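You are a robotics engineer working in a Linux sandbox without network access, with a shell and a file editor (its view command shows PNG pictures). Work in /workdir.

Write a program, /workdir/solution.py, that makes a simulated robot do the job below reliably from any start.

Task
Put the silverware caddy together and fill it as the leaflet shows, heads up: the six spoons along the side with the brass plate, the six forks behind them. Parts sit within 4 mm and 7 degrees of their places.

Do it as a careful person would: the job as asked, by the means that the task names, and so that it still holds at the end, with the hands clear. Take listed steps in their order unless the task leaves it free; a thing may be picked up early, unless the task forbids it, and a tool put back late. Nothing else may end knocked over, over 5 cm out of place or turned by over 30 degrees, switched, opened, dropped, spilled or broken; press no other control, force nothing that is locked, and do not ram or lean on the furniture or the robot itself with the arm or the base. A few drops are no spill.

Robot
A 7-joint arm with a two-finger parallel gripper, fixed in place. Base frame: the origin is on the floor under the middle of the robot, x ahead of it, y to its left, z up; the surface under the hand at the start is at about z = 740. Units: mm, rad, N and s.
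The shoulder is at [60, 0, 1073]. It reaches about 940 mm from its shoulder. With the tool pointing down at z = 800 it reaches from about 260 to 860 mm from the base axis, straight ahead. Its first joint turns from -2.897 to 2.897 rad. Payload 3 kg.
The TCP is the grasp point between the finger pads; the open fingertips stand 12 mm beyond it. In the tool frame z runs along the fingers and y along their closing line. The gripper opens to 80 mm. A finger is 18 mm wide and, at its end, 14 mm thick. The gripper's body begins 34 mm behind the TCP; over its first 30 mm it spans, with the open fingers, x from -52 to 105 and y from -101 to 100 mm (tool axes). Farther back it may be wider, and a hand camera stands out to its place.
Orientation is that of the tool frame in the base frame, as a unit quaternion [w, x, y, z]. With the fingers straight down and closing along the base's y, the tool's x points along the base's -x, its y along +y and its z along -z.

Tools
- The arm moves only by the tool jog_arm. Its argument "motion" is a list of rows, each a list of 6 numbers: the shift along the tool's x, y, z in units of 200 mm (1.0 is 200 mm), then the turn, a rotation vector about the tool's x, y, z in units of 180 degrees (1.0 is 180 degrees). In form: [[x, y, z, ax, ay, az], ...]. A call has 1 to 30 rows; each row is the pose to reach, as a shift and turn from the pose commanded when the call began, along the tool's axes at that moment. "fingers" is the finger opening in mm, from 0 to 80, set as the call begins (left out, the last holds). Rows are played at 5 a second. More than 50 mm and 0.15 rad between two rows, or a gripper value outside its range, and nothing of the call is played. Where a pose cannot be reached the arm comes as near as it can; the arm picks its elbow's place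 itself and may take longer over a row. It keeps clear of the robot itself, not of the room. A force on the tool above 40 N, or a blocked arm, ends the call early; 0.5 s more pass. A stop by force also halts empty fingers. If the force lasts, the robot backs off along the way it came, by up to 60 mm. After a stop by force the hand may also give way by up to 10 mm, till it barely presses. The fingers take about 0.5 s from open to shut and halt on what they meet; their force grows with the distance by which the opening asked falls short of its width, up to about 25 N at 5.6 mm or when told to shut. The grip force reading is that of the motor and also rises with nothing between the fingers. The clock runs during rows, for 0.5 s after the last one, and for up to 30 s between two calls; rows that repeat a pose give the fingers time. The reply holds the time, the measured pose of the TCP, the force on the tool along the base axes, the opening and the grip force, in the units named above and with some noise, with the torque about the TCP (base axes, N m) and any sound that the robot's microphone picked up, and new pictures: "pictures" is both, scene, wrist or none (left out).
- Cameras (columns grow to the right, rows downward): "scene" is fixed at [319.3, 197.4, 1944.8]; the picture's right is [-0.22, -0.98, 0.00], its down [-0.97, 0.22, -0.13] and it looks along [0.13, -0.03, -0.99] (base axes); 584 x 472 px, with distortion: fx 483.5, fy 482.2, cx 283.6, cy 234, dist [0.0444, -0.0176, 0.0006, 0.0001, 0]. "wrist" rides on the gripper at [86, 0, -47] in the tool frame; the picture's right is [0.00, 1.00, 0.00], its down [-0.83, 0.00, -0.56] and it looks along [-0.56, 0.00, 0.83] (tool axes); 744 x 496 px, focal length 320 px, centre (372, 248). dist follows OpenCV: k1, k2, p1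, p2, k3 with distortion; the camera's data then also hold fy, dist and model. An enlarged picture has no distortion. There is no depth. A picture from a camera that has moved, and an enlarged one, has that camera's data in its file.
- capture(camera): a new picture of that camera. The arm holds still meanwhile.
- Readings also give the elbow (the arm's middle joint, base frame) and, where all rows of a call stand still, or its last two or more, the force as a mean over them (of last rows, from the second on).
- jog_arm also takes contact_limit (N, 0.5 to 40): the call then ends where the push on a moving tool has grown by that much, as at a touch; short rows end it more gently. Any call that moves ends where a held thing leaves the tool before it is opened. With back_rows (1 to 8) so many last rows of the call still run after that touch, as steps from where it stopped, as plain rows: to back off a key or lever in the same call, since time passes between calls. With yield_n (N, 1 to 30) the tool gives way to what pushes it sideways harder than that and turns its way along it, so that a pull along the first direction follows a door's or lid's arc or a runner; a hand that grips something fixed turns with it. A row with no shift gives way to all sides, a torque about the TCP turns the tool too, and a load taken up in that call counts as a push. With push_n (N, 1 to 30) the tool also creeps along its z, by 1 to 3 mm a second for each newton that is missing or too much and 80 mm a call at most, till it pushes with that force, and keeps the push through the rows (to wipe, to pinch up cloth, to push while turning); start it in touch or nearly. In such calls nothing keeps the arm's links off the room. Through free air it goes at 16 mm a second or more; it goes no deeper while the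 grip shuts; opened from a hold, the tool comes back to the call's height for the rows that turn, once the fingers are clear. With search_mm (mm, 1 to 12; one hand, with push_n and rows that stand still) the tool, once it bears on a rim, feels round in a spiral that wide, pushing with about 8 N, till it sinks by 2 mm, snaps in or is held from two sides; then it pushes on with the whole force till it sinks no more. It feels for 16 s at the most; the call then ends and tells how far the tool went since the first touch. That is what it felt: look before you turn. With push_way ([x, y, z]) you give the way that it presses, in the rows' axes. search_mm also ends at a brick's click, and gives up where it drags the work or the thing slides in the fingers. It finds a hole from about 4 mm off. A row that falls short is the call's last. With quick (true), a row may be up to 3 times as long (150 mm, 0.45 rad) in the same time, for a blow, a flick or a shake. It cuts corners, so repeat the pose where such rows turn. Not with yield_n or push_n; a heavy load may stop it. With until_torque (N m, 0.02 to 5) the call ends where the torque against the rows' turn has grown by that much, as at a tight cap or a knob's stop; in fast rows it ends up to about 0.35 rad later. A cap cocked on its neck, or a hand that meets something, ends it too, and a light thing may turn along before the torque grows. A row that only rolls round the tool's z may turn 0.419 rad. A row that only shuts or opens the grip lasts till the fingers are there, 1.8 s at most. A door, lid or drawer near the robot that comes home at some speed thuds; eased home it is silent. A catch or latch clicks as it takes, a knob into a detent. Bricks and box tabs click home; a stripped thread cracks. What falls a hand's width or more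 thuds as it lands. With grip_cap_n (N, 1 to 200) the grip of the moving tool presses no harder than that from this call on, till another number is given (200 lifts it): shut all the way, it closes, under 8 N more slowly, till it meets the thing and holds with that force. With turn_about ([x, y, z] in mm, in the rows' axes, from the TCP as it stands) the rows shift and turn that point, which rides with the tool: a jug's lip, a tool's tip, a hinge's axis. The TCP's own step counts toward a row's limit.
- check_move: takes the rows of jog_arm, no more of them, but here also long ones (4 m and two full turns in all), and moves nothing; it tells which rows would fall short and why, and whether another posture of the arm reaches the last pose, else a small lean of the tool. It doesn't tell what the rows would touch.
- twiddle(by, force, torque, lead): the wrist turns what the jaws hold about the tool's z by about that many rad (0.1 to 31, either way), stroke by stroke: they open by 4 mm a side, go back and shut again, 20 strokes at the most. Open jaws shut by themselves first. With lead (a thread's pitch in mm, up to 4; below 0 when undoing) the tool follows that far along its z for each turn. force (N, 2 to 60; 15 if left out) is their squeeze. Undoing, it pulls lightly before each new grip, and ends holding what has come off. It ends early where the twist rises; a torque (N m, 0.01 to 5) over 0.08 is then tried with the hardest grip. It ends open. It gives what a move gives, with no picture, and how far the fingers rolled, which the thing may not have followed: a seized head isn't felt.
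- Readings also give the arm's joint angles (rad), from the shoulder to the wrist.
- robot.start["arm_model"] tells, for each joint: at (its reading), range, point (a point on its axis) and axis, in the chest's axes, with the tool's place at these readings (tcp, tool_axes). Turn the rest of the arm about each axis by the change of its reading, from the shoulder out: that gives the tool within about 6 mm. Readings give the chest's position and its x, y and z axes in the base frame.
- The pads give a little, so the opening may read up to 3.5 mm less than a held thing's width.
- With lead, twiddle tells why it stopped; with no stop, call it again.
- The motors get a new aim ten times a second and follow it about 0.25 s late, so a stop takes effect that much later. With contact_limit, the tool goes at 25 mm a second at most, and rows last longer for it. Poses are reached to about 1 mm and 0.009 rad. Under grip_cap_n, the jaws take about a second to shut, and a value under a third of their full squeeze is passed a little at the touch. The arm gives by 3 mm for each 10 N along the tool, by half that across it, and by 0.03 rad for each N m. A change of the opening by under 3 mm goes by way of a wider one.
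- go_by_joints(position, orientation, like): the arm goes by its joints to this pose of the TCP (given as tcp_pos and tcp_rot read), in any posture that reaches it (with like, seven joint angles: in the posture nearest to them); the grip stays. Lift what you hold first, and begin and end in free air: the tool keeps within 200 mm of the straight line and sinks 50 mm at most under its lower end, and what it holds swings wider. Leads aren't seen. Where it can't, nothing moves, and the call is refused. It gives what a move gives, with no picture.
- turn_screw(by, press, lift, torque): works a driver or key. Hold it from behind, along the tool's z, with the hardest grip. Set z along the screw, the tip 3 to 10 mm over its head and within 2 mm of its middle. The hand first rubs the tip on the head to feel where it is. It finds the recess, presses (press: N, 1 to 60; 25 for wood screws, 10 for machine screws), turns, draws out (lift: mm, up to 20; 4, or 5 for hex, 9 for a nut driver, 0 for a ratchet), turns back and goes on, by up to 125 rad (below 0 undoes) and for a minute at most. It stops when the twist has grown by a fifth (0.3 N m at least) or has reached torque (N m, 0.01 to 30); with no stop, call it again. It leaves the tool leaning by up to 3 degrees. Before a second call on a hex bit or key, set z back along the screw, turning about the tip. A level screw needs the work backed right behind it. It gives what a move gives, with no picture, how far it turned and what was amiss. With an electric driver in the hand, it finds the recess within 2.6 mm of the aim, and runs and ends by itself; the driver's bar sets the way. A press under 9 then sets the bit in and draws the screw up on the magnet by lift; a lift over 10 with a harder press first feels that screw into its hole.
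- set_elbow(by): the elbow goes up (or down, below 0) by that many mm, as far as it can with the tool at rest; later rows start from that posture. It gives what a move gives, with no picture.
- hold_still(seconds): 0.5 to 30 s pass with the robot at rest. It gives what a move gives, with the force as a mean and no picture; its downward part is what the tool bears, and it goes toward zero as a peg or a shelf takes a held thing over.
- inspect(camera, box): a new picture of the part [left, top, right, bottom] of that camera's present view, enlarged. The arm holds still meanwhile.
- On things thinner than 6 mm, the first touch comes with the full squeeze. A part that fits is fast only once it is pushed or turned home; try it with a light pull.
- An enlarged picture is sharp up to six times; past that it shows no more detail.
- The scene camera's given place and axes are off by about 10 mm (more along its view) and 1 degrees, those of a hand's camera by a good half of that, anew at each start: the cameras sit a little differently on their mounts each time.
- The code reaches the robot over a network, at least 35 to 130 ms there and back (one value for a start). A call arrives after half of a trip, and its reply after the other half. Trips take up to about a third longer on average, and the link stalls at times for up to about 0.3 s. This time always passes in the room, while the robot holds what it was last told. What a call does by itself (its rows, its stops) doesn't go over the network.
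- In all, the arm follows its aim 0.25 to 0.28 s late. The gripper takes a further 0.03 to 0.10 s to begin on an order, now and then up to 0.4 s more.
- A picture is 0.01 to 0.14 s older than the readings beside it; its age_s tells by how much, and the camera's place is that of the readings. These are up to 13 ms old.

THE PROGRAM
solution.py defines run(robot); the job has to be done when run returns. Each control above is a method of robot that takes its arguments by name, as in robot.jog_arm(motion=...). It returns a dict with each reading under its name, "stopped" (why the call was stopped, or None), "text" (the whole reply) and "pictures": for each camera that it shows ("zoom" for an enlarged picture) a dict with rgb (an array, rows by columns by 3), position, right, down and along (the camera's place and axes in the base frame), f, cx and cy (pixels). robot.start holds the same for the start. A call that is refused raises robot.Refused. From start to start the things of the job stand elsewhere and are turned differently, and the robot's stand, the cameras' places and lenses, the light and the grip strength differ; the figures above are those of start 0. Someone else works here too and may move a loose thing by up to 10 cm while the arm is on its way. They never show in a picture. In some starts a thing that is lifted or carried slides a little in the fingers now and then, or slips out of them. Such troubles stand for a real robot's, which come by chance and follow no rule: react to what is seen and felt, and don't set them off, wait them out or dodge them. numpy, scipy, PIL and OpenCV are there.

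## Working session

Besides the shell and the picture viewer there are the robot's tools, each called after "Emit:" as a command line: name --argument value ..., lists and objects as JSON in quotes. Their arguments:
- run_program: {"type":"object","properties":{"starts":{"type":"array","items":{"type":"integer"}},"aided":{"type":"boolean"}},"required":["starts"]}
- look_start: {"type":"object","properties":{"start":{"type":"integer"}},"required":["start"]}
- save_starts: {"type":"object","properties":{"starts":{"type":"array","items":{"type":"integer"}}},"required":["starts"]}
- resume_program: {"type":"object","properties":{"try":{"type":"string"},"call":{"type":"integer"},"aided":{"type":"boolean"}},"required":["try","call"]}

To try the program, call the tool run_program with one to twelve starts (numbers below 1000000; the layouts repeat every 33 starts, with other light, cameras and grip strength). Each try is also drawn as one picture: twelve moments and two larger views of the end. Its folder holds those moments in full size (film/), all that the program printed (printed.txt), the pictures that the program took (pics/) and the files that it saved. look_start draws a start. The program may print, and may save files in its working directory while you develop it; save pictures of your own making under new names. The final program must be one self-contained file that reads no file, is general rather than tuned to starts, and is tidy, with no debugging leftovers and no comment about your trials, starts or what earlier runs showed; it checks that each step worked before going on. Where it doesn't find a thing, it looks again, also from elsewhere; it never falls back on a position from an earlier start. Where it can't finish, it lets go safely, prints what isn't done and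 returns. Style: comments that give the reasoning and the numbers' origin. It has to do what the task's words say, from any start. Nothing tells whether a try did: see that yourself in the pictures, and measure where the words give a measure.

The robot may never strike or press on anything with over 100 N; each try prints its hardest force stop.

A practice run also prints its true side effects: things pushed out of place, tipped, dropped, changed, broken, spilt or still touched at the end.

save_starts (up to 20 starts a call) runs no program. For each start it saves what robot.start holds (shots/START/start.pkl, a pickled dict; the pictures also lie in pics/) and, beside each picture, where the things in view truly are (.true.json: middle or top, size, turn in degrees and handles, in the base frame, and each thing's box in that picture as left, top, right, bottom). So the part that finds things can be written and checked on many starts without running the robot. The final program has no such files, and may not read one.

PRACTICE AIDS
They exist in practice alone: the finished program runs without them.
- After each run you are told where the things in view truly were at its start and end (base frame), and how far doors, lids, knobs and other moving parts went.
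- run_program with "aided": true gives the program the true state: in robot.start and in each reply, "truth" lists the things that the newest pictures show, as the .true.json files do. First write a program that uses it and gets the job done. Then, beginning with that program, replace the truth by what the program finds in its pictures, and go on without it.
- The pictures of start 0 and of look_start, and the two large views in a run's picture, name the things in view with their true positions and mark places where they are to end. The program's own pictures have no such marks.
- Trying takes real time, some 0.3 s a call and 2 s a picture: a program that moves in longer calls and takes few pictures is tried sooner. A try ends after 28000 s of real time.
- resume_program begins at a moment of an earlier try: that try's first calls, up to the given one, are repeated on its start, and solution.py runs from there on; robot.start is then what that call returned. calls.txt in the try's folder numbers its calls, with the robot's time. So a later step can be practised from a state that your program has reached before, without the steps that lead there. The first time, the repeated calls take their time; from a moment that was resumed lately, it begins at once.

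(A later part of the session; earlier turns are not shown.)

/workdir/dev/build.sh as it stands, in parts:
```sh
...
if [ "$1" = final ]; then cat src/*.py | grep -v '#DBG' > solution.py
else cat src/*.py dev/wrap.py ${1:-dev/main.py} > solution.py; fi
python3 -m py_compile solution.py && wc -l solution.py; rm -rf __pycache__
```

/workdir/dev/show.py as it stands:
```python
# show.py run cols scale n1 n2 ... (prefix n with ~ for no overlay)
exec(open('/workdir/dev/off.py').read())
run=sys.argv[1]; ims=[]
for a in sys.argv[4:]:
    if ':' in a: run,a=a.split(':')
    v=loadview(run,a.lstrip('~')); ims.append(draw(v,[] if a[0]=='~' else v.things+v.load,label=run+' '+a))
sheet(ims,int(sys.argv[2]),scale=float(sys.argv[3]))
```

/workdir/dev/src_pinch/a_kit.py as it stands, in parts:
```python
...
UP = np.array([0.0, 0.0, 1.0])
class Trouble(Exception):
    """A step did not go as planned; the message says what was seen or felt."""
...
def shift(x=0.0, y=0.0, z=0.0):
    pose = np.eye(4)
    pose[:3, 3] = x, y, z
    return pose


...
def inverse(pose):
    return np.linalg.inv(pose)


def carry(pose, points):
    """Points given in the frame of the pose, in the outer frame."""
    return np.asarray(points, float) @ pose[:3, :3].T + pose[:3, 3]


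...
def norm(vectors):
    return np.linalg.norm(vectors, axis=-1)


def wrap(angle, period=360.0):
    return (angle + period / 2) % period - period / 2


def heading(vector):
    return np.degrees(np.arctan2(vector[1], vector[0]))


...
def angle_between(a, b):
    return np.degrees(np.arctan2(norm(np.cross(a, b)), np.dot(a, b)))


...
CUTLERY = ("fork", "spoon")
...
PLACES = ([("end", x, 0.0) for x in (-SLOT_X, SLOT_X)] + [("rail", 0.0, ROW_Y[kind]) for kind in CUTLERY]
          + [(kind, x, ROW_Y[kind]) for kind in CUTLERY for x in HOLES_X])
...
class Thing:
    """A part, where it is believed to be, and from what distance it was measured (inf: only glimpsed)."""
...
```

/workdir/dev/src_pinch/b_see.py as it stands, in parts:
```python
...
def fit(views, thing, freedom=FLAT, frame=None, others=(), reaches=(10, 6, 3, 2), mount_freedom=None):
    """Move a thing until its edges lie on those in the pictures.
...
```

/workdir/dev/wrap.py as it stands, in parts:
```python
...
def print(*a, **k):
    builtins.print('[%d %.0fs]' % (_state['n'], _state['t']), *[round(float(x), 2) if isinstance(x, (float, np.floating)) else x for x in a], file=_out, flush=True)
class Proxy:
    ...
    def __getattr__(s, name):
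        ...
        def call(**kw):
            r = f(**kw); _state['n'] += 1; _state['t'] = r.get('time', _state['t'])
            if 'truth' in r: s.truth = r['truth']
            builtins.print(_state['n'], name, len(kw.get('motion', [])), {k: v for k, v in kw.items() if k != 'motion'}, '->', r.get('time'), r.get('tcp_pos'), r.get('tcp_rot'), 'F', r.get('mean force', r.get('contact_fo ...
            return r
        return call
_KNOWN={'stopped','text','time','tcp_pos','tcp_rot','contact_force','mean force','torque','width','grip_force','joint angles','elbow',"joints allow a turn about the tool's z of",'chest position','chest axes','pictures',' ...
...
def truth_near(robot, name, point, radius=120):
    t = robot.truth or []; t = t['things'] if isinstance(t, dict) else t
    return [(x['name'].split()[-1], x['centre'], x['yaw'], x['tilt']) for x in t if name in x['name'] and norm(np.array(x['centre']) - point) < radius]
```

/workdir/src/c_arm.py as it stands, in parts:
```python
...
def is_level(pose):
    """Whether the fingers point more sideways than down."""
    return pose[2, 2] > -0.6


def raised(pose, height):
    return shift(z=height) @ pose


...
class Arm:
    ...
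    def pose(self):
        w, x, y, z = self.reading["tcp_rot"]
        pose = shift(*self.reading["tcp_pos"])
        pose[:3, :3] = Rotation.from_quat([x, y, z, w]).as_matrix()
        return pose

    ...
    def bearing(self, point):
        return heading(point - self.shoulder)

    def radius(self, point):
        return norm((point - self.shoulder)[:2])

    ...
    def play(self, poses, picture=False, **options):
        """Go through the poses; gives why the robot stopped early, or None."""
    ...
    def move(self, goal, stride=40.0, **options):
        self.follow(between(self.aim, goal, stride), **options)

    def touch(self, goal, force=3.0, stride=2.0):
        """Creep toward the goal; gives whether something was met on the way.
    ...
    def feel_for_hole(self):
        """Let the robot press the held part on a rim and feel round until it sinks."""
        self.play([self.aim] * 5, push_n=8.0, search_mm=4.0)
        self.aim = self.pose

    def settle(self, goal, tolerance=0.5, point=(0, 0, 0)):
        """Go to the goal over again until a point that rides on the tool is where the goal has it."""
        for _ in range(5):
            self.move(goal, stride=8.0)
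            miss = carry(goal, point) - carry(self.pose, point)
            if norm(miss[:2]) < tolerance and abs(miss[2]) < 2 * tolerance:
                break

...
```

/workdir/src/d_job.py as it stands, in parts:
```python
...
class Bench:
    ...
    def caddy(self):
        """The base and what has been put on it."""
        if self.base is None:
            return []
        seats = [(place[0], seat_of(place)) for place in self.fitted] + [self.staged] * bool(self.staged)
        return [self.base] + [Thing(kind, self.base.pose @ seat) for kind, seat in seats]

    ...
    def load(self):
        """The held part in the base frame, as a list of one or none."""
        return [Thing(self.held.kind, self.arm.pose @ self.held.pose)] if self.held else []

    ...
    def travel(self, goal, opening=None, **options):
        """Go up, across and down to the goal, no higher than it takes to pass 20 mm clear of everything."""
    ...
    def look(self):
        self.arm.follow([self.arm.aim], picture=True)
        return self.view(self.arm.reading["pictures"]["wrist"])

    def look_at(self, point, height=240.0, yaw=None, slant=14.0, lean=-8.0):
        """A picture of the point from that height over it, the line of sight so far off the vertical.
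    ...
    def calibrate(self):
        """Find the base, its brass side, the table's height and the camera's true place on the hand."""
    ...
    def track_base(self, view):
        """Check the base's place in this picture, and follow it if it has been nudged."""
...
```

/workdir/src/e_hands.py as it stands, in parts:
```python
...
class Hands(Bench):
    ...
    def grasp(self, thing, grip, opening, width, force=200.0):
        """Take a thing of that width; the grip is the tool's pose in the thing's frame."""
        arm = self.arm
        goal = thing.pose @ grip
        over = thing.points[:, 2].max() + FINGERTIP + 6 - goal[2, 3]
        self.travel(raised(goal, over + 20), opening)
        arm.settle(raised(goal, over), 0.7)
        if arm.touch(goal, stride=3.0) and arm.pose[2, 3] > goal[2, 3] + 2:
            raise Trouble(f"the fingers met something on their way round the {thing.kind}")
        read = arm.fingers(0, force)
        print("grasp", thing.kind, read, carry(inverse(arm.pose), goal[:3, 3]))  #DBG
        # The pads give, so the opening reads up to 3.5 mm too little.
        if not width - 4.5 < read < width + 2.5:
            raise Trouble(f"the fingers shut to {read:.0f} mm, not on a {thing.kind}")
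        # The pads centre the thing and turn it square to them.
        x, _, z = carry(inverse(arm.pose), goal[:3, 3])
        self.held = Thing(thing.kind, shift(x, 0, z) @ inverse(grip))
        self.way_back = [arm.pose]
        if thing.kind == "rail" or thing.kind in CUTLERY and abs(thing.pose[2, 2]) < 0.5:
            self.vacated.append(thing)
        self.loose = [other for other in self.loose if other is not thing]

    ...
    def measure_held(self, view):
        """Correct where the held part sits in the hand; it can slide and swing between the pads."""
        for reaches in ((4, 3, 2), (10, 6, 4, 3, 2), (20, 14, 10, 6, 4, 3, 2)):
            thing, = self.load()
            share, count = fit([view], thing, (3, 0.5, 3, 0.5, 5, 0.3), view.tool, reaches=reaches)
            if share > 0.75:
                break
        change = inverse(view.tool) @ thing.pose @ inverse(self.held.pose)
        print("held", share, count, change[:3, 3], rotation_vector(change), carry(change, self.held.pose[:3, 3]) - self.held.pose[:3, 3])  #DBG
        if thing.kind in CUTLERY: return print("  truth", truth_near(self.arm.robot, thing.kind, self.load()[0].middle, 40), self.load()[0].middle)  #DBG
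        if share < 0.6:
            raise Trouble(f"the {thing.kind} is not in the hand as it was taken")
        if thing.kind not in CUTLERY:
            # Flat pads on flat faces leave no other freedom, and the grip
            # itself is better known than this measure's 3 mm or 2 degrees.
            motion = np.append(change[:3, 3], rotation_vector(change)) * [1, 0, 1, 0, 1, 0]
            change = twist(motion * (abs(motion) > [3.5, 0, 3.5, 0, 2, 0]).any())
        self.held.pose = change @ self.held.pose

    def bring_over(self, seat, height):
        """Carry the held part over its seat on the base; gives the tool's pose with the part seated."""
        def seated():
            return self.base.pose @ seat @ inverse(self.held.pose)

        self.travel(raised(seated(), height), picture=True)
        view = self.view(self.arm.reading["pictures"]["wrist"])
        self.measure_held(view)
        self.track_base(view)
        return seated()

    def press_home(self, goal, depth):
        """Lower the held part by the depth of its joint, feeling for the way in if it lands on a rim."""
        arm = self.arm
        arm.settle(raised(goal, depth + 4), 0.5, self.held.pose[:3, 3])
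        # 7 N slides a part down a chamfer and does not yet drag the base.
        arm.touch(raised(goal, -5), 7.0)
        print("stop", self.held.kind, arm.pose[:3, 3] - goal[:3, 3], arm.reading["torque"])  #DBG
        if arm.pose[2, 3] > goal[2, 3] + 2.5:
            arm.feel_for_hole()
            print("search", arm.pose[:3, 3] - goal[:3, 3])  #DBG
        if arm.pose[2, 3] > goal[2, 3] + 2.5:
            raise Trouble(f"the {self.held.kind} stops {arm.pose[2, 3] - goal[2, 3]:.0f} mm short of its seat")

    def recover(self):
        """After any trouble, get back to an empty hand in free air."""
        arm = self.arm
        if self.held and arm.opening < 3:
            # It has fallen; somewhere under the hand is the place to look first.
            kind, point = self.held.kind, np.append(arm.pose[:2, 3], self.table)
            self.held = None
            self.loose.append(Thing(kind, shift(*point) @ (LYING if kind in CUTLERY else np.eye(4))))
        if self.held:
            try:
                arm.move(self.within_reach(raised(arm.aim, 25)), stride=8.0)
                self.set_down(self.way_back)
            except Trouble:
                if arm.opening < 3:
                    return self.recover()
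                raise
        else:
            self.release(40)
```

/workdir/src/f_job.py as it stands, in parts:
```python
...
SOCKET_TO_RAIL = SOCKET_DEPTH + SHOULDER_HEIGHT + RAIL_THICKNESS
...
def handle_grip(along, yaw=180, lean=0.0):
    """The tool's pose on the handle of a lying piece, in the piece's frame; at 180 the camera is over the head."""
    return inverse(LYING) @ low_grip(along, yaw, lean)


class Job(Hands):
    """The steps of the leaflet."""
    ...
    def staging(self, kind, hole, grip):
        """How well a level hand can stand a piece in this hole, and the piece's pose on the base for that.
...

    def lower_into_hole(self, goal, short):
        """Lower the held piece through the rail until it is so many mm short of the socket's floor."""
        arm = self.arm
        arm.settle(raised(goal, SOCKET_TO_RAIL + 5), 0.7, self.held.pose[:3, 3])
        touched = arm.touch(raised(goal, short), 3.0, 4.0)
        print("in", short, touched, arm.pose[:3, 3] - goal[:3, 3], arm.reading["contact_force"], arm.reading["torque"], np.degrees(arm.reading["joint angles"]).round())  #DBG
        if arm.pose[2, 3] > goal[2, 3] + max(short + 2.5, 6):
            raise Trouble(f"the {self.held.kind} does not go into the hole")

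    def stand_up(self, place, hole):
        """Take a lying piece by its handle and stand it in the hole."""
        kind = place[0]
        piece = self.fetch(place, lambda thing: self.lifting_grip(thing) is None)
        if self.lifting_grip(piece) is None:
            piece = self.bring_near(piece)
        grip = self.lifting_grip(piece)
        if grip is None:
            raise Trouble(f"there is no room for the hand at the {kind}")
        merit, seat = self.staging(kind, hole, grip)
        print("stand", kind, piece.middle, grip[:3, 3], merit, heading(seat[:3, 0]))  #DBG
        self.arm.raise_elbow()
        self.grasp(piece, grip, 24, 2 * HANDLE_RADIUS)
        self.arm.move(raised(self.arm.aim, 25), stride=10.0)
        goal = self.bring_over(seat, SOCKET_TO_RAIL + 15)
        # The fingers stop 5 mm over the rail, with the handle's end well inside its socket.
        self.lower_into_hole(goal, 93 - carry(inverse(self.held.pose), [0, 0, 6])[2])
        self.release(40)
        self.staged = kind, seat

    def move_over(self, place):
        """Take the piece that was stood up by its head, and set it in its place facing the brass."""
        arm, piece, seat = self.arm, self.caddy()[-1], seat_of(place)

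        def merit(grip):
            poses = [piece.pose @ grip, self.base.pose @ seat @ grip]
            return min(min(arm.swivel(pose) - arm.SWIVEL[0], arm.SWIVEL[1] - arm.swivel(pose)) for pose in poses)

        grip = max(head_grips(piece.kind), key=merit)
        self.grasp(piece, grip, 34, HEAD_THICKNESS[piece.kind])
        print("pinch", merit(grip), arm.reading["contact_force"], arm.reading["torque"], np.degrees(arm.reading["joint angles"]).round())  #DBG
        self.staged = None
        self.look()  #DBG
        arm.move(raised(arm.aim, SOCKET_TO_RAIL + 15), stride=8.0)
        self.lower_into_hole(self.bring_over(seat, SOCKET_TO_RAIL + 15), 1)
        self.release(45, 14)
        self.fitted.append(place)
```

```bash
cd /workdir; python3 - <<'E'
p='src/c_arm.py'; s=open(p).read()
s=s.replace('''        self.play([self.aim] * 5, push_n=8.0, search_mm=4.0)
''','''        self.play([self.aim] * 5, push_n=8.0, search_mm=4.0, push_way=[float(part) for part in -self.aim[2, :3]])
''')
open(p,'w').write(s)

p='src/e_hands.py'; s=open(p).read()
s=s.replace('''        self.travel(raised(goal, over + 20), opening)
''','''        self.travel(raised(goal, over + 20), opening, picture=True)
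        seen = Thing(thing.kind, thing.pose)  #DBG
        print("last look", thing.kind, fit([self.view(arm.reading["pictures"]["wrist"])], seen, (3, 3, 0, 0, 0, 1), others=self.caddy()[:-1 if self.staged else None], reaches=(8, 5, 3, 2)), seen.middle - thing.middle)  #DBG
''')
s=s.replace('''        if thing.kind in CUTLERY: return print("  truth", truth_near(self.arm.robot, thing.kind, self.load()[0].middle, 40), self.load()[0].middle)  #DBG
''','''        if thing.kind in CUTLERY and (share < 0.6 or not is_level(view.tool)): return  #DBG
''')
s=s.replace('''        self.travel(raised(seated(), height), picture=True)
        view = self.view(self.arm.reading["pictures"]["wrist"])
        self.measure_held(view)
        self.track_base(view)
        return seated()
''','''        # Right over a hole, the handle's end could not be told from the hole's rim.
        aside = -70 * seated()[:3, 2] * [1, 1, 0] * is_level(seated())
        self.travel(shift(*aside) @ raised(seated(), height), picture=True)
        view = self.view(self.arm.reading["pictures"]["wrist"])
        self.measure_held(view)
        self.track_base(view)
        if aside.any():
            self.arm.move(raised(seated(), height), stride=20.0)
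        return seated()
''')
s=s.replace('''    def press_home(self, goal, depth):
        """Lower the held part by the depth of its joint, feeling for the way in if it lands on a rim."""
        arm = self.arm
        arm.settle(raised(goal, depth + 4), 0.5, self.held.pose[:3, 3])
        # 7 N slides a part down a chamfer and does not yet drag the base.
        arm.touch(raised(goal, -5), 7.0)
        print("stop", self.held.kind, arm.pose[:3, 3] - goal[:3, 3], arm.reading["torque"])  #DBG
        if arm.pose[2, 3] > goal[2, 3] + 2.5:
            arm.feel_for_hole()
            print("search", arm.pose[:3, 3] - goal[:3, 3])  #DBG
        if arm.pose[2, 3] > goal[2, 3] + 2.5:
            raise Trouble(f"the {self.held.kind} stops {arm.pose[2, 3] - goal[2, 3]:.0f} mm short of its seat")
''','''    def press_home(self, goal, depth, short=-5.0):
        """Lower the held part by the depth of its joint, less so many mm, feeling for the way in if it lands on a rim."""
        def left():
            return arm.pose[2, 3] - goal[2, 3]

        arm = self.arm
        enough = max(short, 0) + 2.5
        arm.settle(raised(goal, depth + 4), 0.6, self.held.pose[:3, 3])
        # 7 N slides a part down a chamfer and does not yet drag the base.
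        arm.touch(raised(goal, short), 7.0, 2.0 if depth < 20 else 3.0)
        print("stop", self.held.kind, short, arm.pose[:3, 3] - goal[:3, 3], arm.reading["torque"])  #DBG
        if left() > enough and not (short > 0 and left() < 7):
            arm.feel_for_hole()
            print("search", arm.pose[:3, 3] - goal[:3, 3])  #DBG
        if left() > enough and not (short > 0 and left() < 7):
            raise Trouble(f"the {self.held.kind} stops {left():.0f} mm short of its seat")
''')
s=s.replace("arm.opening < 3","arm.opening < 1.2")
open(p,'w').write(s)

p='src/f_job.py'; s=open(p).read()
a=s.index('    def lower_into_hole'); b=s.index('    def stand_up')
s=s[:a]+s[b:]
s=s.replace("self.lower_into_hole(goal, 93 - carry(inverse(self.held.pose), [0, 0, 6])[2])","self.press_home(goal, SOCKET_TO_RAIL, max(93 - carry(inverse(self.held.pose), [0, 0, 6])[2], 1))")
s=s.replace("self.lower_into_hole(self.bring_over(seat, SOCKET_TO_RAIL + 15), 1)","self.press_home(self.bring_over(seat, SOCKET_TO_RAIL + 15), SOCKET_TO_RAIL, 1)")
s=s.replace("        self.look()  #DBG\n","")
open(p,'w').write(s)

p='dev/wrap.py'; s=open(p).read()
s=s.replace("            r = f(**kw); _state","            job = _state.get('job'); spy = job is not None and _state.get('spy') and job.held and name == 'jog_arm' and 'fingers' not in kw and len(kw['motion']) > 2\n            if spy: kw['pictures'] = 'wrist'\n            r = f(**kw); _state")
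s=s.replace("            return r\n        return call","""            if spy and 'truth' in r:
                w, x, y, z = r['tcp_rot']; T = shift(*r['tcp_pos']); T[:3, :3] = Rotation.from_quat([x, y, z, w]).as_matrix(); t = Thing(job.held.kind, T @ job.held.pose)
                L = sorted(truth_near(s, t.kind, t.middle, 300), key=lambda e: norm(e[1] - t.middle))
                if L: print('   spy', t.kind, 'off', (T[:3, :3].T @ (L[0][1] - t.middle)).round(0), 'tilt', L[0][3], round(angle_between(t.pose[:3, 2], UP)), 'yaw', L[0][2], round(heading(t.pose[:3, 0])), 'w', r['width'])
            return r
        return call""")
open(p,'w').write(s)
E
cat > dev/e9.py <<'E'
def run(robot):
    robot=Proxy(robot); b=Job(robot); _state.update(job=b,spy=True)
    def attempt(f,*a):
        for k in range(3):
            try: f(*a); return True
            except Trouble as e:
                print('TROUBLE',a,e); b.look(); b.recover(); b.look(); b.staged=None
    try:
        b.calibrate(); yaw=heading(b.base.pose[:3,0])
        for p in PLACES[:4]:
            if not attempt({'end':b.fit_end,'rail':b.fit_rail}[p[0]],p): return
        holes=[p for p in PLACES[4:] if abs(p[1])>100]
        hole=max(holes,key=lambda h:b.staging('spoon',h,handle_grip(90))[0]-b.arm.radius(carry(b.base.pose,[*h[1:],0]))/100); print('hole',hole)
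        def piece(p):
            b.stand_up(p,hole); t=b.caddy()[-1]
            if LOOKS:
                b.look(); b.look_at(carry(t.pose,[0,0,130]),150.,heading(t.pose[:3,1])+50,35,5)
            b.move_over(p); b.look(); t=b.caddy()[-1]
            print('truth',truth_near(robot,p[0],t.middle,30),t.middle,yaw,b.arm.reading['elbow'])
        for p in ORDER(hole):
            if not attempt(piece,p): break
        for yw in (-30,0,30): b.look_at(carry(b.base.pose,[0,0,100]),220.,b.arm.bearing(b.base.middle)+yw,40,12)
    except Exception: print(traceback.format_exc())
LOOKS=True
ORDER=lambda hole:[p for p in PLACES[4:] if p!=hole and p[0]=='spoon'][:3]+[p for p in PLACES[4:] if p!=hole and p[0]=='fork'][:1]
E
dev/build.sh dev/e9.py
```

```text
1554 solution.py
```

Emit:
run_program --starts '[1,2,6,11]' --aided true

```text
start 1: the program ran to its end; ended at 576 s after 217 calls; force stops 1, the hardest at 40 N; side effects: none; picture: runs/021_start1/film.png
truly, at the start (base frame, mm): slate caddy base middle [483.0, 418.0, 753.0], turned -45.0 degrees; pine tree end middle [307.0, 408.0, 813.0], turned -50.0 degrees; pine tree end middle [395.0, 299.0, 813.0], turned -28.0 degrees; caddy rail middle [295.0, 544.0, 746.0], turned 45.0 degrees; caddy rail middle [593.0, 251.0, 746.0], turned 45.0 degrees; bistro fork middle [227.0, 557.0, 747.0], turned -47.0 degrees; bistro fork middle [182.0, 582.0, 747.0], turned -45.0 degrees; bistro fork middle [155.0, 619.0, 747.0], turned -45.0 degrees; bistro fork middle [116.0, 640.0, 747.0], turned -46.0 degrees; bistro fork middle [85.0, 680.0, 747.0], turned -43.0 degrees; bistro fork middle [41.0, 758.0, 747.0], turned -41.0 degrees; bistro spoon middle [614.0, 201.0, 747.0], turned -45.0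 degrees; bistro spoon middle [623.0, 138.0, 747.0], turned -43.0 degrees; bistro spoon middle [662.0, 108.0, 747.0], turned -45.0 degrees; bistro spoon middle [688.0, 64.0, 747.0], turned -46.0 degrees; bistro spoon middle [723.0, 39.0, 747.0], turned -43.0 degrees
truly, at the end (base frame, mm): slate caddy base middle [483.0, 418.0, 753.0], turned -45.0 degrees; pine tree end middle [380.0, 522.0, 818.0], turned -135.0 degrees; pine tree end middle [587.0, 314.0, 818.0], turned 45.0 degrees; caddy rail middle [460.0, 395.0, 824.0], turned 135.0 degrees; caddy rail middle [508.0, 443.0, 824.0], turned 135.0 degrees; bistro fork middle [430.0, 522.0, 850.0], turned -45.0 degrees; bistro fork middle [182.0, 582.0, 747.0], turned -45.0 degrees; bistro fork middle [155.0, 619.0, 747.0], turned -45.0 degrees; bistro fork middle [116.0, 640.0, 747.0], turned -46.0 degrees; bistro fork middle [85.0, 680.0, 747.0], turned -43.0 degrees; bistro fork middle [41.0, 758.0, 747.0], turned -41.0 degrees; bistro spoon middle [614.0, 201.0, 747.0], turned -45.0 degrees; bistro spoon middle [383.0, 473.0, 847.0], turned -45.0 degrees; bistro spoon middle [414.0, 442.0, 847.0], turned -45.0 degrees; bistro spoon middle [446.0, 410.0, 847.0], turned -45.0 degrees; bistro spoon middle [723.0, 39.0, 747.0], turned -43.0 degrees

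start 2: the program ran to its end; ended at 497 s after 186 calls; force stops 0; side effects: none; picture: runs/021_start2/film.png
truly, at the start (base frame, mm): slate caddy base middle [560.0, 534.0, 753.0], turned -46.0 degrees; pine tree end middle [429.0, 474.0, 813.0], turned -78.0 degrees; pine tree end middle [482.0, 344.0, 813.0], turned -73.0 degrees; caddy rail middle [353.0, 616.0, 746.0], turned 45.0 degrees; caddy rail middle [673.0, 344.0, 746.0], turned 48.0 degrees; bistro fork middle [295.0, 628.0, 747.0], turned -49.0 degrees; bistro fork middle [280.0, 681.0, 747.0], turned -44.0 degrees; bistro fork middle [225.0, 689.0, 747.0], turned -45.0 degrees; bistro fork middle [193.0, 719.0, 747.0], turned -47.0 degrees; bistro fork middle [156.0, 751.0, 747.0], turned -43.0 degrees; bistro fork middle [99.0, 808.0, 747.0], turned -40.0 degrees; bistro spoon middle [656.0, 234.0, 747.0], turned -46.0 degrees; bistro spoon middle [694.0, 209.0, 747.0], turned -43.0 degrees; bistro spoon middle [733.0, 179.0, 747.0], turned -45.0 degrees; bistro spoon middle [759.0, 135.0, 747.0], turned -46.0 degrees; bistro spoon middle [793.0, 110.0, 747.0], turned -43.0 degrees
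truly, at the end (base frame, mm): slate caddy base middle [560.0, 534.0, 753.0], turned -46.0 degrees; pine tree end middle [458.0, 640.0, 818.0], turned -136.0 degrees; pine tree end middle [662.0, 428.0, 818.0], turned -136.0 degrees; caddy rail middle [536.0, 511.0, 824.0], turned 134.0 degrees; caddy rail middle [585.0, 558.0, 824.0], turned 134.0 degrees; bistro fork middle [508.0, 638.0, 850.0], turned -46.0 degrees; bistro fork middle [280.0, 681.0, 747.0], turned -44.0 degrees; bistro fork middle [225.0, 689.0, 747.0], turned -45.0 degrees; bistro fork middle [193.0, 719.0, 747.0], turned -47.0 degrees; bistro fork middle [156.0, 751.0, 747.0], turned -43.0 degrees; bistro fork middle [99.0, 808.0, 747.0], turned -40.0 degrees; bistro spoon middle [491.0, 559.0, 847.0], turned -46.0 degrees; bistro spoon middle [521.0, 527.0, 847.0], turned -46.0 degrees; bistro spoon middle [552.0, 495.0, 847.0], turned -46.0 degrees; bistro spoon middle [759.0, 135.0, 747.0], turned -46.0 degrees; bistro spoon middle [793.0, 110.0, 747.0], turned -43.0 degrees

start 6: the program ran to its end; ended at 146 s after 58 calls; force stops 0; side effects: none; picture: runs/021_start6/film.png
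truly, at the start (base frame, mm): slate caddy base middle [416.0, 521.0, 753.0], turned -16.0 degrees; pine tree end middle [248.0, 413.0, 813.0], turned -19.0 degrees; pine tree end middle [346.0, 324.0, 813.0], turned -36.0 degrees; caddy rail middle [223.0, 622.0, 746.0], turned 45.0 degrees; caddy rail middle [521.0, 316.0, 746.0], turned 44.0 degrees; bistro fork middle [162.0, 624.0, 747.0], turned -45.0 degrees; bistro fork middle [124.0, 659.0, 747.0], turned -41.0 degrees; bistro fork middle [72.0, 678.0, 747.0], turned -45.0 degrees; bistro fork middle [46.0, 711.0, 747.0], turned -47.0 degrees; bistro fork middle [14.0, 751.0, 747.0], turned -43.0 degrees; bistro fork middle [18.0, 836.0, 747.0], turned -54.0 degrees; bistro spoon middle [518.0, 235.0, 747.0], turned -47.0 degrees; bistro spoon middle [552.0, 209.0, 747.0], turned -43.0 degrees; bistro spoon middle [591.0, 178.0, 747.0], turned -45.0 degrees; bistro spoon middle [618.0, 135.0, 747.0], turned -47.0 degrees; bistro spoon middle [652.0, 109.0, 747.0], turned -43.0 degrees
truly, at the end (base frame, mm): slate caddy base middle [416.0, 521.0, 753.0], turned -16.0 degrees; pine tree end middle [249.0, 415.0, 813.0], turned -19.0 degrees; pine tree end middle [347.0, 325.0, 813.0], turned -35.0 degrees; caddy rail middle [223.0, 622.0, 746.0], turned 45.0 degrees; caddy rail middle [521.0, 316.0, 746.0], turned 44.0 degrees; bistro fork middle [162.0, 624.0, 747.0], turned -45.0 degrees; bistro fork middle [124.0, 659.0, 747.0], turned -41.0 degrees; bistro fork middle [72.0, 678.0, 747.0], turned -45.0 degrees; bistro fork middle [46.0, 711.0, 747.0], turned -47.0 degrees; bistro fork middle [14.0, 751.0, 747.0], turned -43.0 degrees; bistro fork middle [18.0, 836.0, 747.0], turned -54.0 degrees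; bistro spoon middle [518.0, 235.0, 747.0], turned -47.0 degrees; bistro spoon middle [552.0, 209.0, 747.0], turned -43.0 degrees; bistro spoon middle [591.0, 178.0, 747.0], turned -45.0 degrees; bistro spoon middle [618.0, 135.0, 747.0], turned -47.0 degrees; bistro spoon middle [652.0, 109.0, 747.0], turned -43.0 degrees

start 11: the program ran to its end; ended at 518 s after 178 calls; force stops 0; side effects: none; picture: runs/021_start11/film.png
truly, at the start (base frame, mm): slate caddy base middle [450.0, 409.0, 753.0], turned 150.0 degrees; pine tree end middle [252.0, 344.0, 813.0], turned -59.0 degrees; pine tree end middle [399.0, 244.0, 813.0], turned -38.0 degrees; caddy rail middle [310.0, 567.0, 746.0], turned 45.0 degrees; caddy rail middle [570.0, 224.0, 746.0], turned 43.0 degrees; bistro fork middle [186.0, 520.0, 747.0], turned -47.0 degrees; bistro fork middle [145.0, 549.0, 747.0], turned -43.0 degrees; bistro fork middle [119.0, 583.0, 747.0], turned -45.0 degrees; bistro fork middle [87.0, 611.0, 747.0], turned -44.0 degrees; bistro fork middle [37.0, 631.0, 747.0], turned -43.0 degrees; bistro fork middle [56.0, 752.0, 747.0], turned -42.0 degrees; bistro spoon middle [553.0, 129.0, 747.0], turned -46.0 degrees; bistro spoon middle [587.0, 103.0, 747.0], turned -43.0 degrees; bistro spoon middle [627.0, 72.0, 747.0], turned -45.0 degrees; bistro spoon middle [653.0, 29.0, 747.0], turned -46.0 degrees; bistro spoon middle [687.0, 3.0, 747.0], turned -43.0 degrees
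truly, at the end (base frame, mm): slate caddy base middle [450.0, 409.0, 753.0], turned 150.0 degrees; pine tree end middle [322.0, 482.0, 818.0], turned -120.0 degrees; pine tree end middle [578.0, 337.0, 818.0], turned -120.0 degrees; caddy rail middle [466.0, 439.0, 824.0], turned 150.0 degrees; caddy rail middle [433.0, 381.0, 824.0], turned 150.0 degrees; bistro fork middle [186.0, 520.0, 747.0], turned -47.0 degrees; bistro fork middle [145.0, 549.0, 747.0], turned -43.0 degrees; bistro fork middle [119.0, 583.0, 747.0], turned -45.0 degrees; bistro fork middle [87.0, 611.0, 747.0], turned -44.0 degrees; bistro fork middle [37.0, 631.0, 747.0], turned -43.0 degrees; bistro fork middle [56.0, 752.0, 747.0], turned -42.0 degrees; bistro spoon middle [560.0, 383.0, 847.0], turned 150.0 degrees; bistro spoon middle [528.0, 330.0, 847.0], turned 12.0 degrees; bistro spoon middle [625.0, 71.0, 747.0], turned -43.0 degrees; bistro spoon middle [653.0, 29.0, 747.0], turned -46.0 degrees; bistro spoon middle [687.0, 3.0, 747.0], turned -43.0 degrees
```

```bash
cd /workdir; grep -A100 "hole (" runs/021_start1/out.txt | cut -c1-170; grep -h -A1 "TROUBLE\|Traceback" runs/021_*/out.txt | cut -c1-200
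```

```text
[78 197s] hole ('spoon', 110.0, -34.0)
[79 203s] stand spoon [623.27 138.5  747.8 ] [ 0.   -7.38 90.  ] 14.74 24.0
[81 214s] last look spoon (np.float64(0.7792207792207793), 77) [-1.06 -0.47  0.  ]
[86 220s] grasp spoon 14.2 [-0.38  0.39  0.19]
[87 221s]    spy spoon off [-0.  0.  1.] tilt 90 90 yaw -43.0 -43 w 14.2
[88 229s]    spy spoon off [0. 0. 3.] tilt 58 59 yaw 149.0 149 w 14.1
[89 235s]    spy spoon off [ 1. -0.  3.] tilt 1 0 yaw -20.0 -21 w 14.1
[90 236s] held 0.81 27 [ 0.44 -0.16  2.12] [0.03 1.31 0.01] [ 0.99 -0.18  4.12]
[90 236s] track 0.66 0.84 222 [ 0.57 -0.52  0.  ] -0.8
[91 238s]    spy spoon off [-1. -0.  1.] tilt 0 0 yaw -21.0 -21 w 14.1
[94 246s]    spy spoon off [-1. -0.  1.] tilt 1 0 yaw -20.0 -20 w 14.1
[94 246s] stop spoon 3.78 [0.1  0.09 3.61] [-0.14, 0.13, 0.01]
[100 263s] last look spoon (np.float64(0.4), 20) [ 0.03 -1.32  0.  ]
[104 270s] grasp spoon 7.4 [0.12 0.26 0.08]
[104 270s] pinch 104.02 [0.0, 0.1, 0.1] [-0.06, 0.05, 0.04] [  -5.   19.   38.  124.  -15.   39. -117.]
[105 273s]    spy spoon off [-0. -1. -1.] tilt 1 0 yaw -20.0 -20 w 7.6
[106 276s]    spy spoon off [-0. -1. -1.] tilt 2 0 yaw -44.0 -44 w 7.6
[106 276s] held 0.69 78 [-1.09  0.08  0.3 ] [ 1.23  0.31 -0.03] [-0.2  -3.44  0.53]
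[106 276s] track 0.18 0.93 75 [0.71 0.74 0.  ] -0.42
[110 285s]    spy spoon off [-0. -1. -1.] tilt 1 0 yaw -44.0 -45 w 7.6
[110 285s] stop spoon 1 [-0.67 -0.63  9.62] [-0.02, 0.07, -0.01]
[111 288s]    spy spoon off [-0. -1. -0.] tilt 1 1 yaw -45.0 -45 w 7.6
[111 288s] search [-0.17  0.77  0.12]
[114 291s] truth [('spoon', [383.0, 473.0, 847.0], -45.0, 0)] [381.86 472.45 846.59] -44.99 [179.8, 84.6, 1365.8]
[115 296s] stand spoon [662.25 107.37 747.8 ] [ 0.   -7.38 90.  ] 14.67 24.0
[117 307s] last look spoon (np.float64(0.8701298701298701), 77) [-0.93  0.01  0.  ]
[120 311s] grasp spoon 13.8 [ 0.62 -0.43  1.54]
[121 313s]    spy spoon off [-0. -0. -0.] tilt 90 90 yaw -45.0 -45 w 13.8
[122 320s]    spy spoon off [ 0.  0. -0.] tilt 59 59 yaw 147.0 147 w 13.8
[123 326s]    spy spoon off [-0. -1. -0.] tilt 0 0 yaw -21.0 -21 w 13.8
[124 327s] held 0.78 27 [-0.51 -0.11 -0.59] [0.06 0.33 0.09] [-0.37 -0.28 -0.09]
[124 327s] track 0.77 0.48 190 [3.24 2.94 0.  ] 1.91
[125 329s]    spy spoon off [1. 0. 1.] tilt 0 0 yaw -21.0 -21 w 13.8
[127 336s]    spy spoon off [1. 0. 0.] tilt 1 0 yaw -21.0 -21 w 13.8
[127 336s] stop spoon 4.02 [-0.14 -0.64  3.84] [-0.05, 0.04, 0.0]
[133 353s] last look spoon (np.float64(0.23809523809523808), 21) [ 0.69 -1.87 -0.  ]
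[136 359s] grasp spoon 7.5 [ 0.32 -0.28  0.22]
[136 359s] pinch 104.46 [0.5, -0.1, -0.9] [-0.06, 0.03, -0.01] [  -9.   20.   42.  124.  -17.   39. -114.]
[137 362s]    spy spoon off [-1. -1. -0.] tilt 2 0 yaw -21.0 -21 w 7.7
[138 366s]    spy spoon off [ 0. -1.  2.] tilt 2 0 yaw -45.0 -45 w 7.7
[138 366s] held 0.72 78 [-2.08 -0.51  2.67] [ 1.26  0.66 -0.02] [-0.17 -4.14  2.89]
[138 366s] track 0.98 1.0 97 [-0.65  0.29  0.  ] 0.05
[140 373s]    spy spoon off [-0.  0.  2.] tilt 0 0 yaw -45.0 -45 w 7.3
[140 373s] stop spoon 1 [0.79 0.38 2.78] [-0.13, 0.1, 0.01]
[143 377s] truth [('spoon', [414.0, 442.0, 847.0], -45.0, 0)] [413.05 441.41 846.59] -44.99 [183.5, 62.4, 1367.6]
[144 382s] stand spoon [688.77  64.04 747.8 ] [ 0.   -7.38 90.  ] 14.67 24.0
[146 392s] last look spoon (np.float64(0.8571428571428571), 77) [-1.4  -0.39  0.  ]
[151 399s] grasp spoon 14.1 [ 0.68 -0.92 -0.3 ]
[152 400s]    spy spoon off [-1. -0.  0.] tilt 90 90 yaw -47.0 -47 w 14.1
[153 407s]    spy spoon off [0. 0. 0.] tilt 59 59 yaw 148.0 148 w 14.1
[154 414s]    spy spoon off [ 0. -1.  1.] tilt 0 0 yaw -22.0 -21 w 14.1
[155 415s] held 0.85 27 [0.08 0.03 0.03] [-0.01 -0.16 -0.02] [ 0.01  0.06 -0.21]
[155 415s] track 0.8 0.49 186 [3.12 3.22 0.  ] 1.84
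[156 417s]    spy spoon off [ 1.  0. -0.] tilt 0 0 yaw -22.0 -21 w 14.1
[160 425s]    spy spoon off [ 0.  0. -0.] tilt 0 0 yaw -22.0 -21 w 14.1
[160 425s] stop spoon 4.82 [ 0.11 -1.    3.9 ] [-0.02, 0.0, 0.02]
[166 443s] last look spoon (np.float64(0.35), 20) [-1.12 -1.69  0.  ]
[171 451s] grasp spoon 7.9 [-0.91  0.7  -0.15]
[171 451s] pinch 104.46 [-1.0, -0.7, -0.8] [0.03, 0.02, -0.01] [ -19.   24.   53.  123.  -26.   41. -109.]
[172 454s]    spy spoon off [ 0. -0. -0.] tilt 1 0 yaw -21.0 -21 w 7.9
[173 458s]    spy spoon off [-0. -1. -1.] tilt 2 0 yaw -45.0 -45 w 7.9
[173 458s] held 0.69 78 [-1.31  0.05  0.83] [ 1.01  0.56 -0.  ] [ 0.28 -2.85  1.03]
[173 458s] track 0.93 0.95 119 [ 0.23 -0.54  0.  ] -0.56
[175 465s]    spy spoon off [-0. -0. -0.] tilt 0 0 yaw -45.0 -45 w 7.9
[175 465s] stop spoon 1 [ 1.11 -0.14  0.15] [-0.11, 0.08, 0.02]
[178 469s] truth [('spoon', [446.0, 410.0, 847.0], -45.0, 0)] [444.24 410.38 846.59] -44.99 [204.2, 35.0, 1364.3]
[179 472s] stand fork [227.61 557.43 747.8 ] [ 0.   -7.38 90.  ] 14.67 24.0
[181 482s] last look fork (np.float64(0.9090909090909091), 77) [-1.4  -0.17  0.  ]
[185 488s] grasp fork 14.1 [-0.73 -0.84  0.14]
[186 489s]    spy fork off [-0.  0.  1.] tilt 90 90 yaw -47.0 -46 w 14.1
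[187 500s]    spy fork off [-1.  0.  0.] tilt 60 60 yaw 169.0 170 w 14.1
[188 507s]    spy fork off [-0. -0.  0.] tilt 5 5 yaw -11.0 -11 w 14.1
[189 509s]    spy fork off [-0. -0.  0.] tilt 1 0 yaw -21.0 -21 w 14.1
[189 509s] held 0.86 28 [-0.72 -0.22 -0.52] [0.1  0.28 0.15] [-0.61 -0.49 -0.09]
[189 509s] track 0.64 0.47 188 [3.58 2.32 0.  ] 2.1
[190 511s]    spy fork off [-0.  0.  0.] tilt 1 0 yaw -21.0 -21 w 14.1
[193 519s]    spy fork off [ 0. -0.  0.] tilt 0 0 yaw -21.0 -21 w 14.1
[193 519s] stop fork 2.7 [ 0.1   0.22 10.53] [-0.03, 0.0, 0.0]
[194 522s]    spy fork off [0. 1. 1.] tilt 1 0 yaw -21.0 -21 w 14.1
[194 522s] search [ 0.2  -0.98  0.33]
[200 540s] last look fork (np.float64(0.2), 20) [-2.72 -1.19  0.  ]
[203 546s] grasp fork 3.2 [-1.06 -0.06 -0.39]
[203 546s] pinch 104.46 [-0.5, 0.0, 0.1] [-0.08, 0.04, -0.04] [   7.   15.   26.  129.    1.   29. -129.]
[204 549s]    spy fork off [-0.  0. -1.] tilt 1 0 yaw -21.0 -21 w 3.2
[205 552s]    spy fork off [-0. -0. -1.] tilt 1 0 yaw -45.0 -45 w 3.2
[205 552s] held 0.73 78 [-1.15  0.19  1.46] [ 0.03  0.25 -0.03] [-0.43  0.09  1.48]
[205 552s] track 0.89 0.86 78 [ 0.05 -0.73  0.  ] -0.1
[211 563s]    spy fork off [-0.  1. -0.] tilt 1 0 yaw -45.0 -45 w 3.2
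[211 563s] stop fork 1 [-0.13  0.35  0.49] [-0.02, 0.02, -0.02]
[214 567s] truth [('fork', [430.0, 522.0, 850.0], -45.0, 0)] [429.83 520.65 849.3 ] -44.99 [192.4, 107.6, 1349.4]
[47 121s] TROUBLE (('rail', 0.0, 34.0),) the move was stopped in row 1: the force on the tool passed its limit at 40 N (the readings are from after the stop)
[53 132s] choose 3.33 [77.   0.  13.5] 16.25 83.42
--
[135 394s] TROUBLE (('spoon', -66.0, -34.0),) the spoon stops 74 mm short of its seat
[137 396s]    spy spoon off [-1.  2. -2.] tilt 2 0 yaw 150.0 150 w 7.9
--
[147 421s] TROUBLE (('spoon', -66.0, -34.0),) the spoon is not where it was
[152 428s] stand spoon [627.6   72.34 748.  ] [ 0.   -7.38 90.  ] 15.0 -160.0
--
[165 482s] TROUBLE (('spoon', -66.0, -34.0),) the spoon stops 19 mm short of its seat
[167 484s]    spy spoon off [-1. -0.  2.] tilt 13 2 yaw -8.0 -8 w 14.2
--
[19 60s] TROUBLE (('end', -147.0, 0.0),) the end is not in the hand as it was taken
[21 62s]    spy end off [0. 0. 0.] tilt 0 0 yaw -106.0 74 w 11.4
--
[33 95s] TROUBLE (('end', -147.0, 0.0),) the end is not in the hand as it was taken
[35 98s]    spy end off [-1.  1.  0.] tilt 0 0 yaw -106.0 73 w 11.6
--
[51 134s] TROUBLE (('end', -147.0, 0.0),) the end is not in the hand as it was taken
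[53 136s]    spy end off [ 0.  0. -0.] tilt 0 0 yaw -106.0 74 w 11.6
```

```bash
cd /workdir; grep -v spy runs/021_start1/out.txt | sed -n '18,32p' | cut -c1-170; sed -n '42,52p' runs/021_start1/calls.log | cut -c1-210; echo; grep -v spy runs/021_start6/out.txt | head -12| cut -c1-170; echo;  grep -A100 "hole (" runs/021_start11/out.txt | grep -v "spy.*tilt [0159]" | cut -c1-170; ls runs/021_start1/views | tr '\n' ' '
```

```text
[41 107s] confirm ('end', 147.0, 0.0) 0.84 106 [ 0.31 -0.73  0.  ]
[42 109s] choose 3.75 [-55.    0.   13.5] 21.85 95.41
[43 116s] last look rail (np.float64(0.5016077170418006), 311) [0.35 1.73 0.  ]
[47 121s] TROUBLE (('rail', 0.0, 34.0),) the move was stopped in row 1: the force on the tool passed its limit at 40 N (the readings are from after the stop)
[53 132s] choose 3.33 [77.   0.  13.5] 16.25 83.42
[54 139s] last look rail (np.float64(0.9019607843137255), 204) [ 0.23 -0.73  0.  ]
[57 144s] grasp rail 29.2 [-0.    0.02 -0.3 ]
[59 150s] held 0.93 144 [ 0.03 -0.49  0.5 ] [ 0.2  -0.38 -0.02] [-0.06 -0.56  1.01]
[59 150s] track 0.98 1.0 87 [0.44 0.39 0.  ] -0.05
[62 156s] stop rail -5.0 [1.38 0.22 0.2 ] [-0.02, 0.02, -0.03]
[65 163s] confirm ('rail', 0.0, 34.0) 0.85 384 [1.27 0.16 0.  ]
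[66 166s] choose 3.66 [-55.    0.   13.5] -23.29 96.06
[67 173s] last look rail (np.float64(0.9423076923076923), 312) [-0.24  0.01  0.  ]
[70 178s] grasp rail 29.0 [ 0.21 -0.72 -1.2 ]
[72 185s] held 0.85 133 [ 0.04 -0.55  0.39] [ 0.11 -0.6   0.09] [-0.08 -0.66 -0.18]
42 jog_arm 6 {'fingers': 80.0, 'grip_cap_n': 200.0, 'pictures': 'wrist'} -> 109.3 [552.0, 239.2, 1034.2] [-0.024, -0.218, 0.976, -0.006] F [0.04, -0.44, -0.06] T [0.03, -0.01, 0.01] w 80.1 0.0  
43 jog_arm 13 {'fingers': 42.0, 'grip_cap_n': 200.0, 'pictures': 'wrist'} -> 116.1 [554.1, 212.2, 792.7] [0.0, -0.383, 0.924, 0.0] F [0.14, 0.03, -0.28] T [0.03, 0.01, 0.01] w 41.9 0.1  
44 jog_arm 3 {} -> 117.4 [553.1, 212.9, 770.8] [0.0, -0.383, 0.924, 0.001] F [0.7, -0.4, -0.7] T [-0.01, -0.03, 0.01] w 41.9 0.2  
45 jog_arm 1 {} -> 118.2 [554.3, 212.4, 769.7] [0.0, -0.383, 0.924, 0.001] F [0.2, 0.0, -0.2] T [-0.03, 0.01, 0.01] w 41.9 0.0  
46 jog_arm 6 {'contact_limit': 3.0} -> 120.1 [554.6, 212.2, 752.4] [0.0, -0.383, 0.924, 0.0] F [-0.3, 0.7, 2.2] T [0.03, 0.01, -0.01] w 41.9 0.3  
47 jog_arm 3 {'fingers': 0.0, 'grip_cap_n': 200.0} -> 121.1 [554.6, 212.2, 752.4] [0.0, -0.384, 0.923, 0.0] F [0.04, -0.57, 3.58] T [-0.01, 0.05, 0.02] w 29.0 37.0 stopped in row 1: the force on the tool passed
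48 jog_arm 1 {'pictures': 'wrist'} -> 122.0 [554.8, 212.3, 752.4] [0.0, -0.383, 0.924, 0.0] F [-0.07, 0.31, 0.26] T [-0.03, 0.02, -0.03] w 29.0 36.3  {'stops so far': '1, the hardest at 40 N'}
49 jog_arm 3 {'fingers': 37.0, 'grip_cap_n': 200.0} -> 123.5 [554.7, 212.3, 752.4] [0.0, -0.383, 0.924, 0.0] F [0.02, -0.01, 0.01] T [0.03, -0.01, 0.03] w 37.2 0.1  {'stops so far': '1, the hardest at 40 N'}
50 jog_arm 3 {} -> 124.8 [554.4, 212.0, 791.8] [0.0, -0.383, 0.924, 0.0] F [0.2, -0.6, 0.8] T [0.04, 0.01, 0.01] w 37.2 0.0  {'stops so far': '1, the hardest at 40 N'}
51 jog_arm 1 {'pictures': 'wrist'} -> 125.7 [554.6, 212.2, 791.9] [0.0, -0.383, 0.924, 0.0] F [0.01, -0.05, 0.25] T [0.02, 0.03, 0.03] w 37.2 0.1  {'stops so far': '1, the hardest at 40 N'}
52 jog_arm 13 {'fingers': 80.0, 'grip_cap_n': 200.0, 'pictures': 'wrist'} -> 129.0 [551.2, 239.2, 1034.0] [-0.027, -0.221, 0.975, -0.007] F [-0.02, -0.14, -0.36] T [0.0, 0.05, -0.01] w 80.2 0.1  {'stops so far'

[7 26s] calib 0.89 0.79 [415.99 520.46 766.  ] 163.72
[7 26s] brass [np.float64(0.9558101892471313), np.float64(0.16636836528778076)]
[10 34s] table 0.1
[13 42s] choose 4.82 [ 0.  0. 90.] 96.5 4.65
[14 48s] last look end (np.float64(0.8648648648648649), 74) [ 0.42 -0.22  0.  ]
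[17 55s] grasp end 11.4 [-0.04  0.78 -0.1 ]
[19 60s] held 0.35 68 [-3.69  1.3  -8.15] [ 0.02 14.33  0.58] [ 18.56   1.38 -10.93]
[19 60s] TROUBLE (('end', -147.0, 0.0),) the end is not in the hand as it was taken
[27 77s] choose 4.82 [ 0.  0. 90.] 96.08 4.65
[28 83s] last look end (np.float64(0.972972972972973), 74) [-0.57 -0.84  0.  ]
[31 90s] grasp end 11.6 [ 0.53  0.43 -0.2 ]
[33 95s] held 0.3 70 [-2.16  0.84 -9.42] [-0.51 13.31  0.84] [ 18.49   1.8  -11.96]

[71 182s] hole ('fork', -110.0, 34.0)
[72 188s] stand spoon [554.25 128.99 748.  ] [ 0.   -7.38 90.  ] 15.0 -160.0
[74 198s] last look spoon (np.float64(0.4675324675324675), 77) [-0.1  -3.43  0.  ]
[77 202s] grasp spoon 14.1 [-0.62 -0.14  0.54]
[80 217s] held 0.89 38 [ 0.69 -0.1  -0.17] [ 0.07 -0.39  0.12] [ 0.54 -0.3  -0.78]
[80 217s] track 0.76 0.9 183 [ 0.38 -1.11  0.  ] 0.13
[83 225s] stop spoon 4.01 [ 0.57  0.17 11.01] [-0.01, -0.01, -0.01]
[84 243s] search [-0.13 -0.63 -0.29]
[90 263s] last look spoon (np.float64(0.45), 20) [-2.43  1.15  0.  ]
[94 269s] grasp spoon 7.7 [0.06 0.48 0.04]
[94 269s] pinch 67.64 [-0.8, -0.8, 0.2] [-0.05, 0.07, 0.01] [ 25.  15.  10. 125.   1.  38.  42.]
[96 278s]    spy spoon off [-2.  1.  2.] tilt 2 0 yaw 150.0 150 w 7.6
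[96 278s] held 0.72 78 [-1.26  0.54  3.36] [-1.14 -0.05 -0.01] [-1.39  3.83  3.58]
[96 278s] track 0.8 0.79 208 [-2.97  1.52  0.  ] 0.11
[101 288s] stop spoon 1 [-0.1   0.28  2.66] [0.0, 0.06, 0.02]
[104 292s] truth [('spoon', [560.0, 383.0, 847.0], 150.0, 0)] [562.65 384.19 846.79] 150.39 [239.3, 96.9, 1327.7]
[105 297s] stand spoon [588.43 103.26 748.  ] [ 0.   -7.38 90.  ] 15.0 -160.0
[107 307s] last look spoon (np.float64(0.7948717948717948), 78) [-1.96 -1.48  0.  ]
[110 312s] grasp spoon 14.3 [-0.69 -0.48  1.06]
[112 320s]    spy spoon off [-0. -0.  1.] tilt 60 60 yaw 152.0 152 w 14.3
[114 327s] held 0.82 39 [0.4  0.12 0.08] [0.02 0.73 0.08] [ 0.71 -0.01  1.2 ]
[114 327s] track 0.6 0.91 188 [ 0.16 -1.54  0.  ] 0.1
[117 336s] stop spoon 3.63 [ 0.49 -0.07  5.21] [-0.11, 0.09, 0.02]
[123 355s] last look spoon (np.float64(0.15), 20) [ 0.04  1.07 -0.  ]
[126 361s] grasp spoon 7.8 [0.59 0.69 0.05]
[126 361s] pinch 67.87 [0.4, 0.6, -1.3] [-0.02, 0.0, -0.05] [ 21.  15.  14. 125.  -1.  38.  44.]
[127 364s]    spy spoon off [-0.  2. -1.] tilt 2 0 yaw -9.0 -9 w 7.8
[128 371s]    spy spoon off [-0.  2. -1.] tilt 2 0 yaw 151.0 150 w 7.8
[129 372s] held 0.58 78 [ 0.37  0.53 -1.06] [-1.73 -1.78 -0.01] [-4.74  5.49 -0.81]
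[129 372s] track 0.57 0.76 181 [-0.47  1.33  0.  ] 0.03
[134 377s]    spy spoon off [ 0.  3. -0.] tilt 2 0 yaw 150.0 150 w 7.8
[134 377s] stop spoon 1 [-0.66  0.37 74.55] [-0.05, 0.02, -0.04]
[135 394s]    spy spoon off [-1.  2. -1.] tilt 2 1 yaw 150.0 150 w 7.9
[135 394s] search [-1.26 -0.43 73.55]
[135 394s] TROUBLE (('spoon', -66.0, -34.0),) the spoon stops 74 mm short of its seat
[137 396s]    spy spoon off [-1.  2. -2.] tilt 2 0 yaw 150.0 150 w 7.9
[147 421s] TROUBLE (('spoon', -66.0, -34.0),) the spoon is not where it was
[152 428s] stand spoon [627.6   72.34 748.  ] [ 0.   -7.38 90.  ] 15.0 -160.0
[154 438s] last look spoon (np.float64(0.5897435897435898), 78) [-1.01 -0.41  0.  ]
[157 443s] grasp spoon 14.2 [-0.43  1.03 -0.41]
[160 458s] held 0.95 38 [ 1.06  0.16 -0.51] [-0.04 -0.43 -0.06] [ 0.9   0.26 -1.17]
[160 458s] track 0.92 0.92 177 [0.55 0.28 0.  ] -0.05
[161 459s]    spy spoon off [-2.  0.  2.] tilt 6 0 yaw -10.0 -10 w 14.2
[164 462s]    spy spoon off [-1.  0.  1.] tilt 8 0 yaw -9.0 -9 w 14.2
[164 462s] stop spoon 4.78 [ 0.31 -0.83 77.58] [-0.09, 0.03, -0.01]
[165 482s] search [ -8.49 -11.73  18.68]
[165 482s] TROUBLE (('spoon', -66.0, -34.0),) the spoon stops 19 mm short of its seat
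[168 493s]    spy spoon off [-1. -1.  2.] tilt 72 58 yaw 140.0 141 w 14.2
0001.pkl 0002.pkl 0003.pkl 0004.pkl 0005.pkl 0006.pkl 0011.pkl 0012.pkl 0013.pkl 0019.pkl 0029.pkl 0030.pkl 0031.pkl 0036.pkl 0041.pkl 0042.pkl 0043.pkl 0048.pkl 0051.pkl 0052.pkl 0053.pkl 0054.pkl 0059.pkl 0065.pkl 0066.pkl 0067.pkl 0072.pkl 0078.pkl 0079.pkl 0081.pkl 0090.pkl 0097.pkl 0099.pkl 0100.pkl 0106.pkl 0114.pkl 0115.pkl 0117.pkl 0124.pkl 0130.pkl 0132.pkl 0133.pkl 0138.pkl 0143.pkl 0144.pkl 0146.pkl 0155.pkl 0163.pkl 0165.pkl 0166.pkl 0173.pkl 0178.pkl 0179.pkl 0181.pkl 0189.pkl 0197.pkl 0199.pkl 0200.pkl 0205.pkl 0214.pkl 0215.pkl 0216.pkl 0217.pkl 
```

```bash
cd /workdir; python3 dev/show.py 021_start1 2 1 90 106 021_start6:19 ~19
```

```text
(no output)
```

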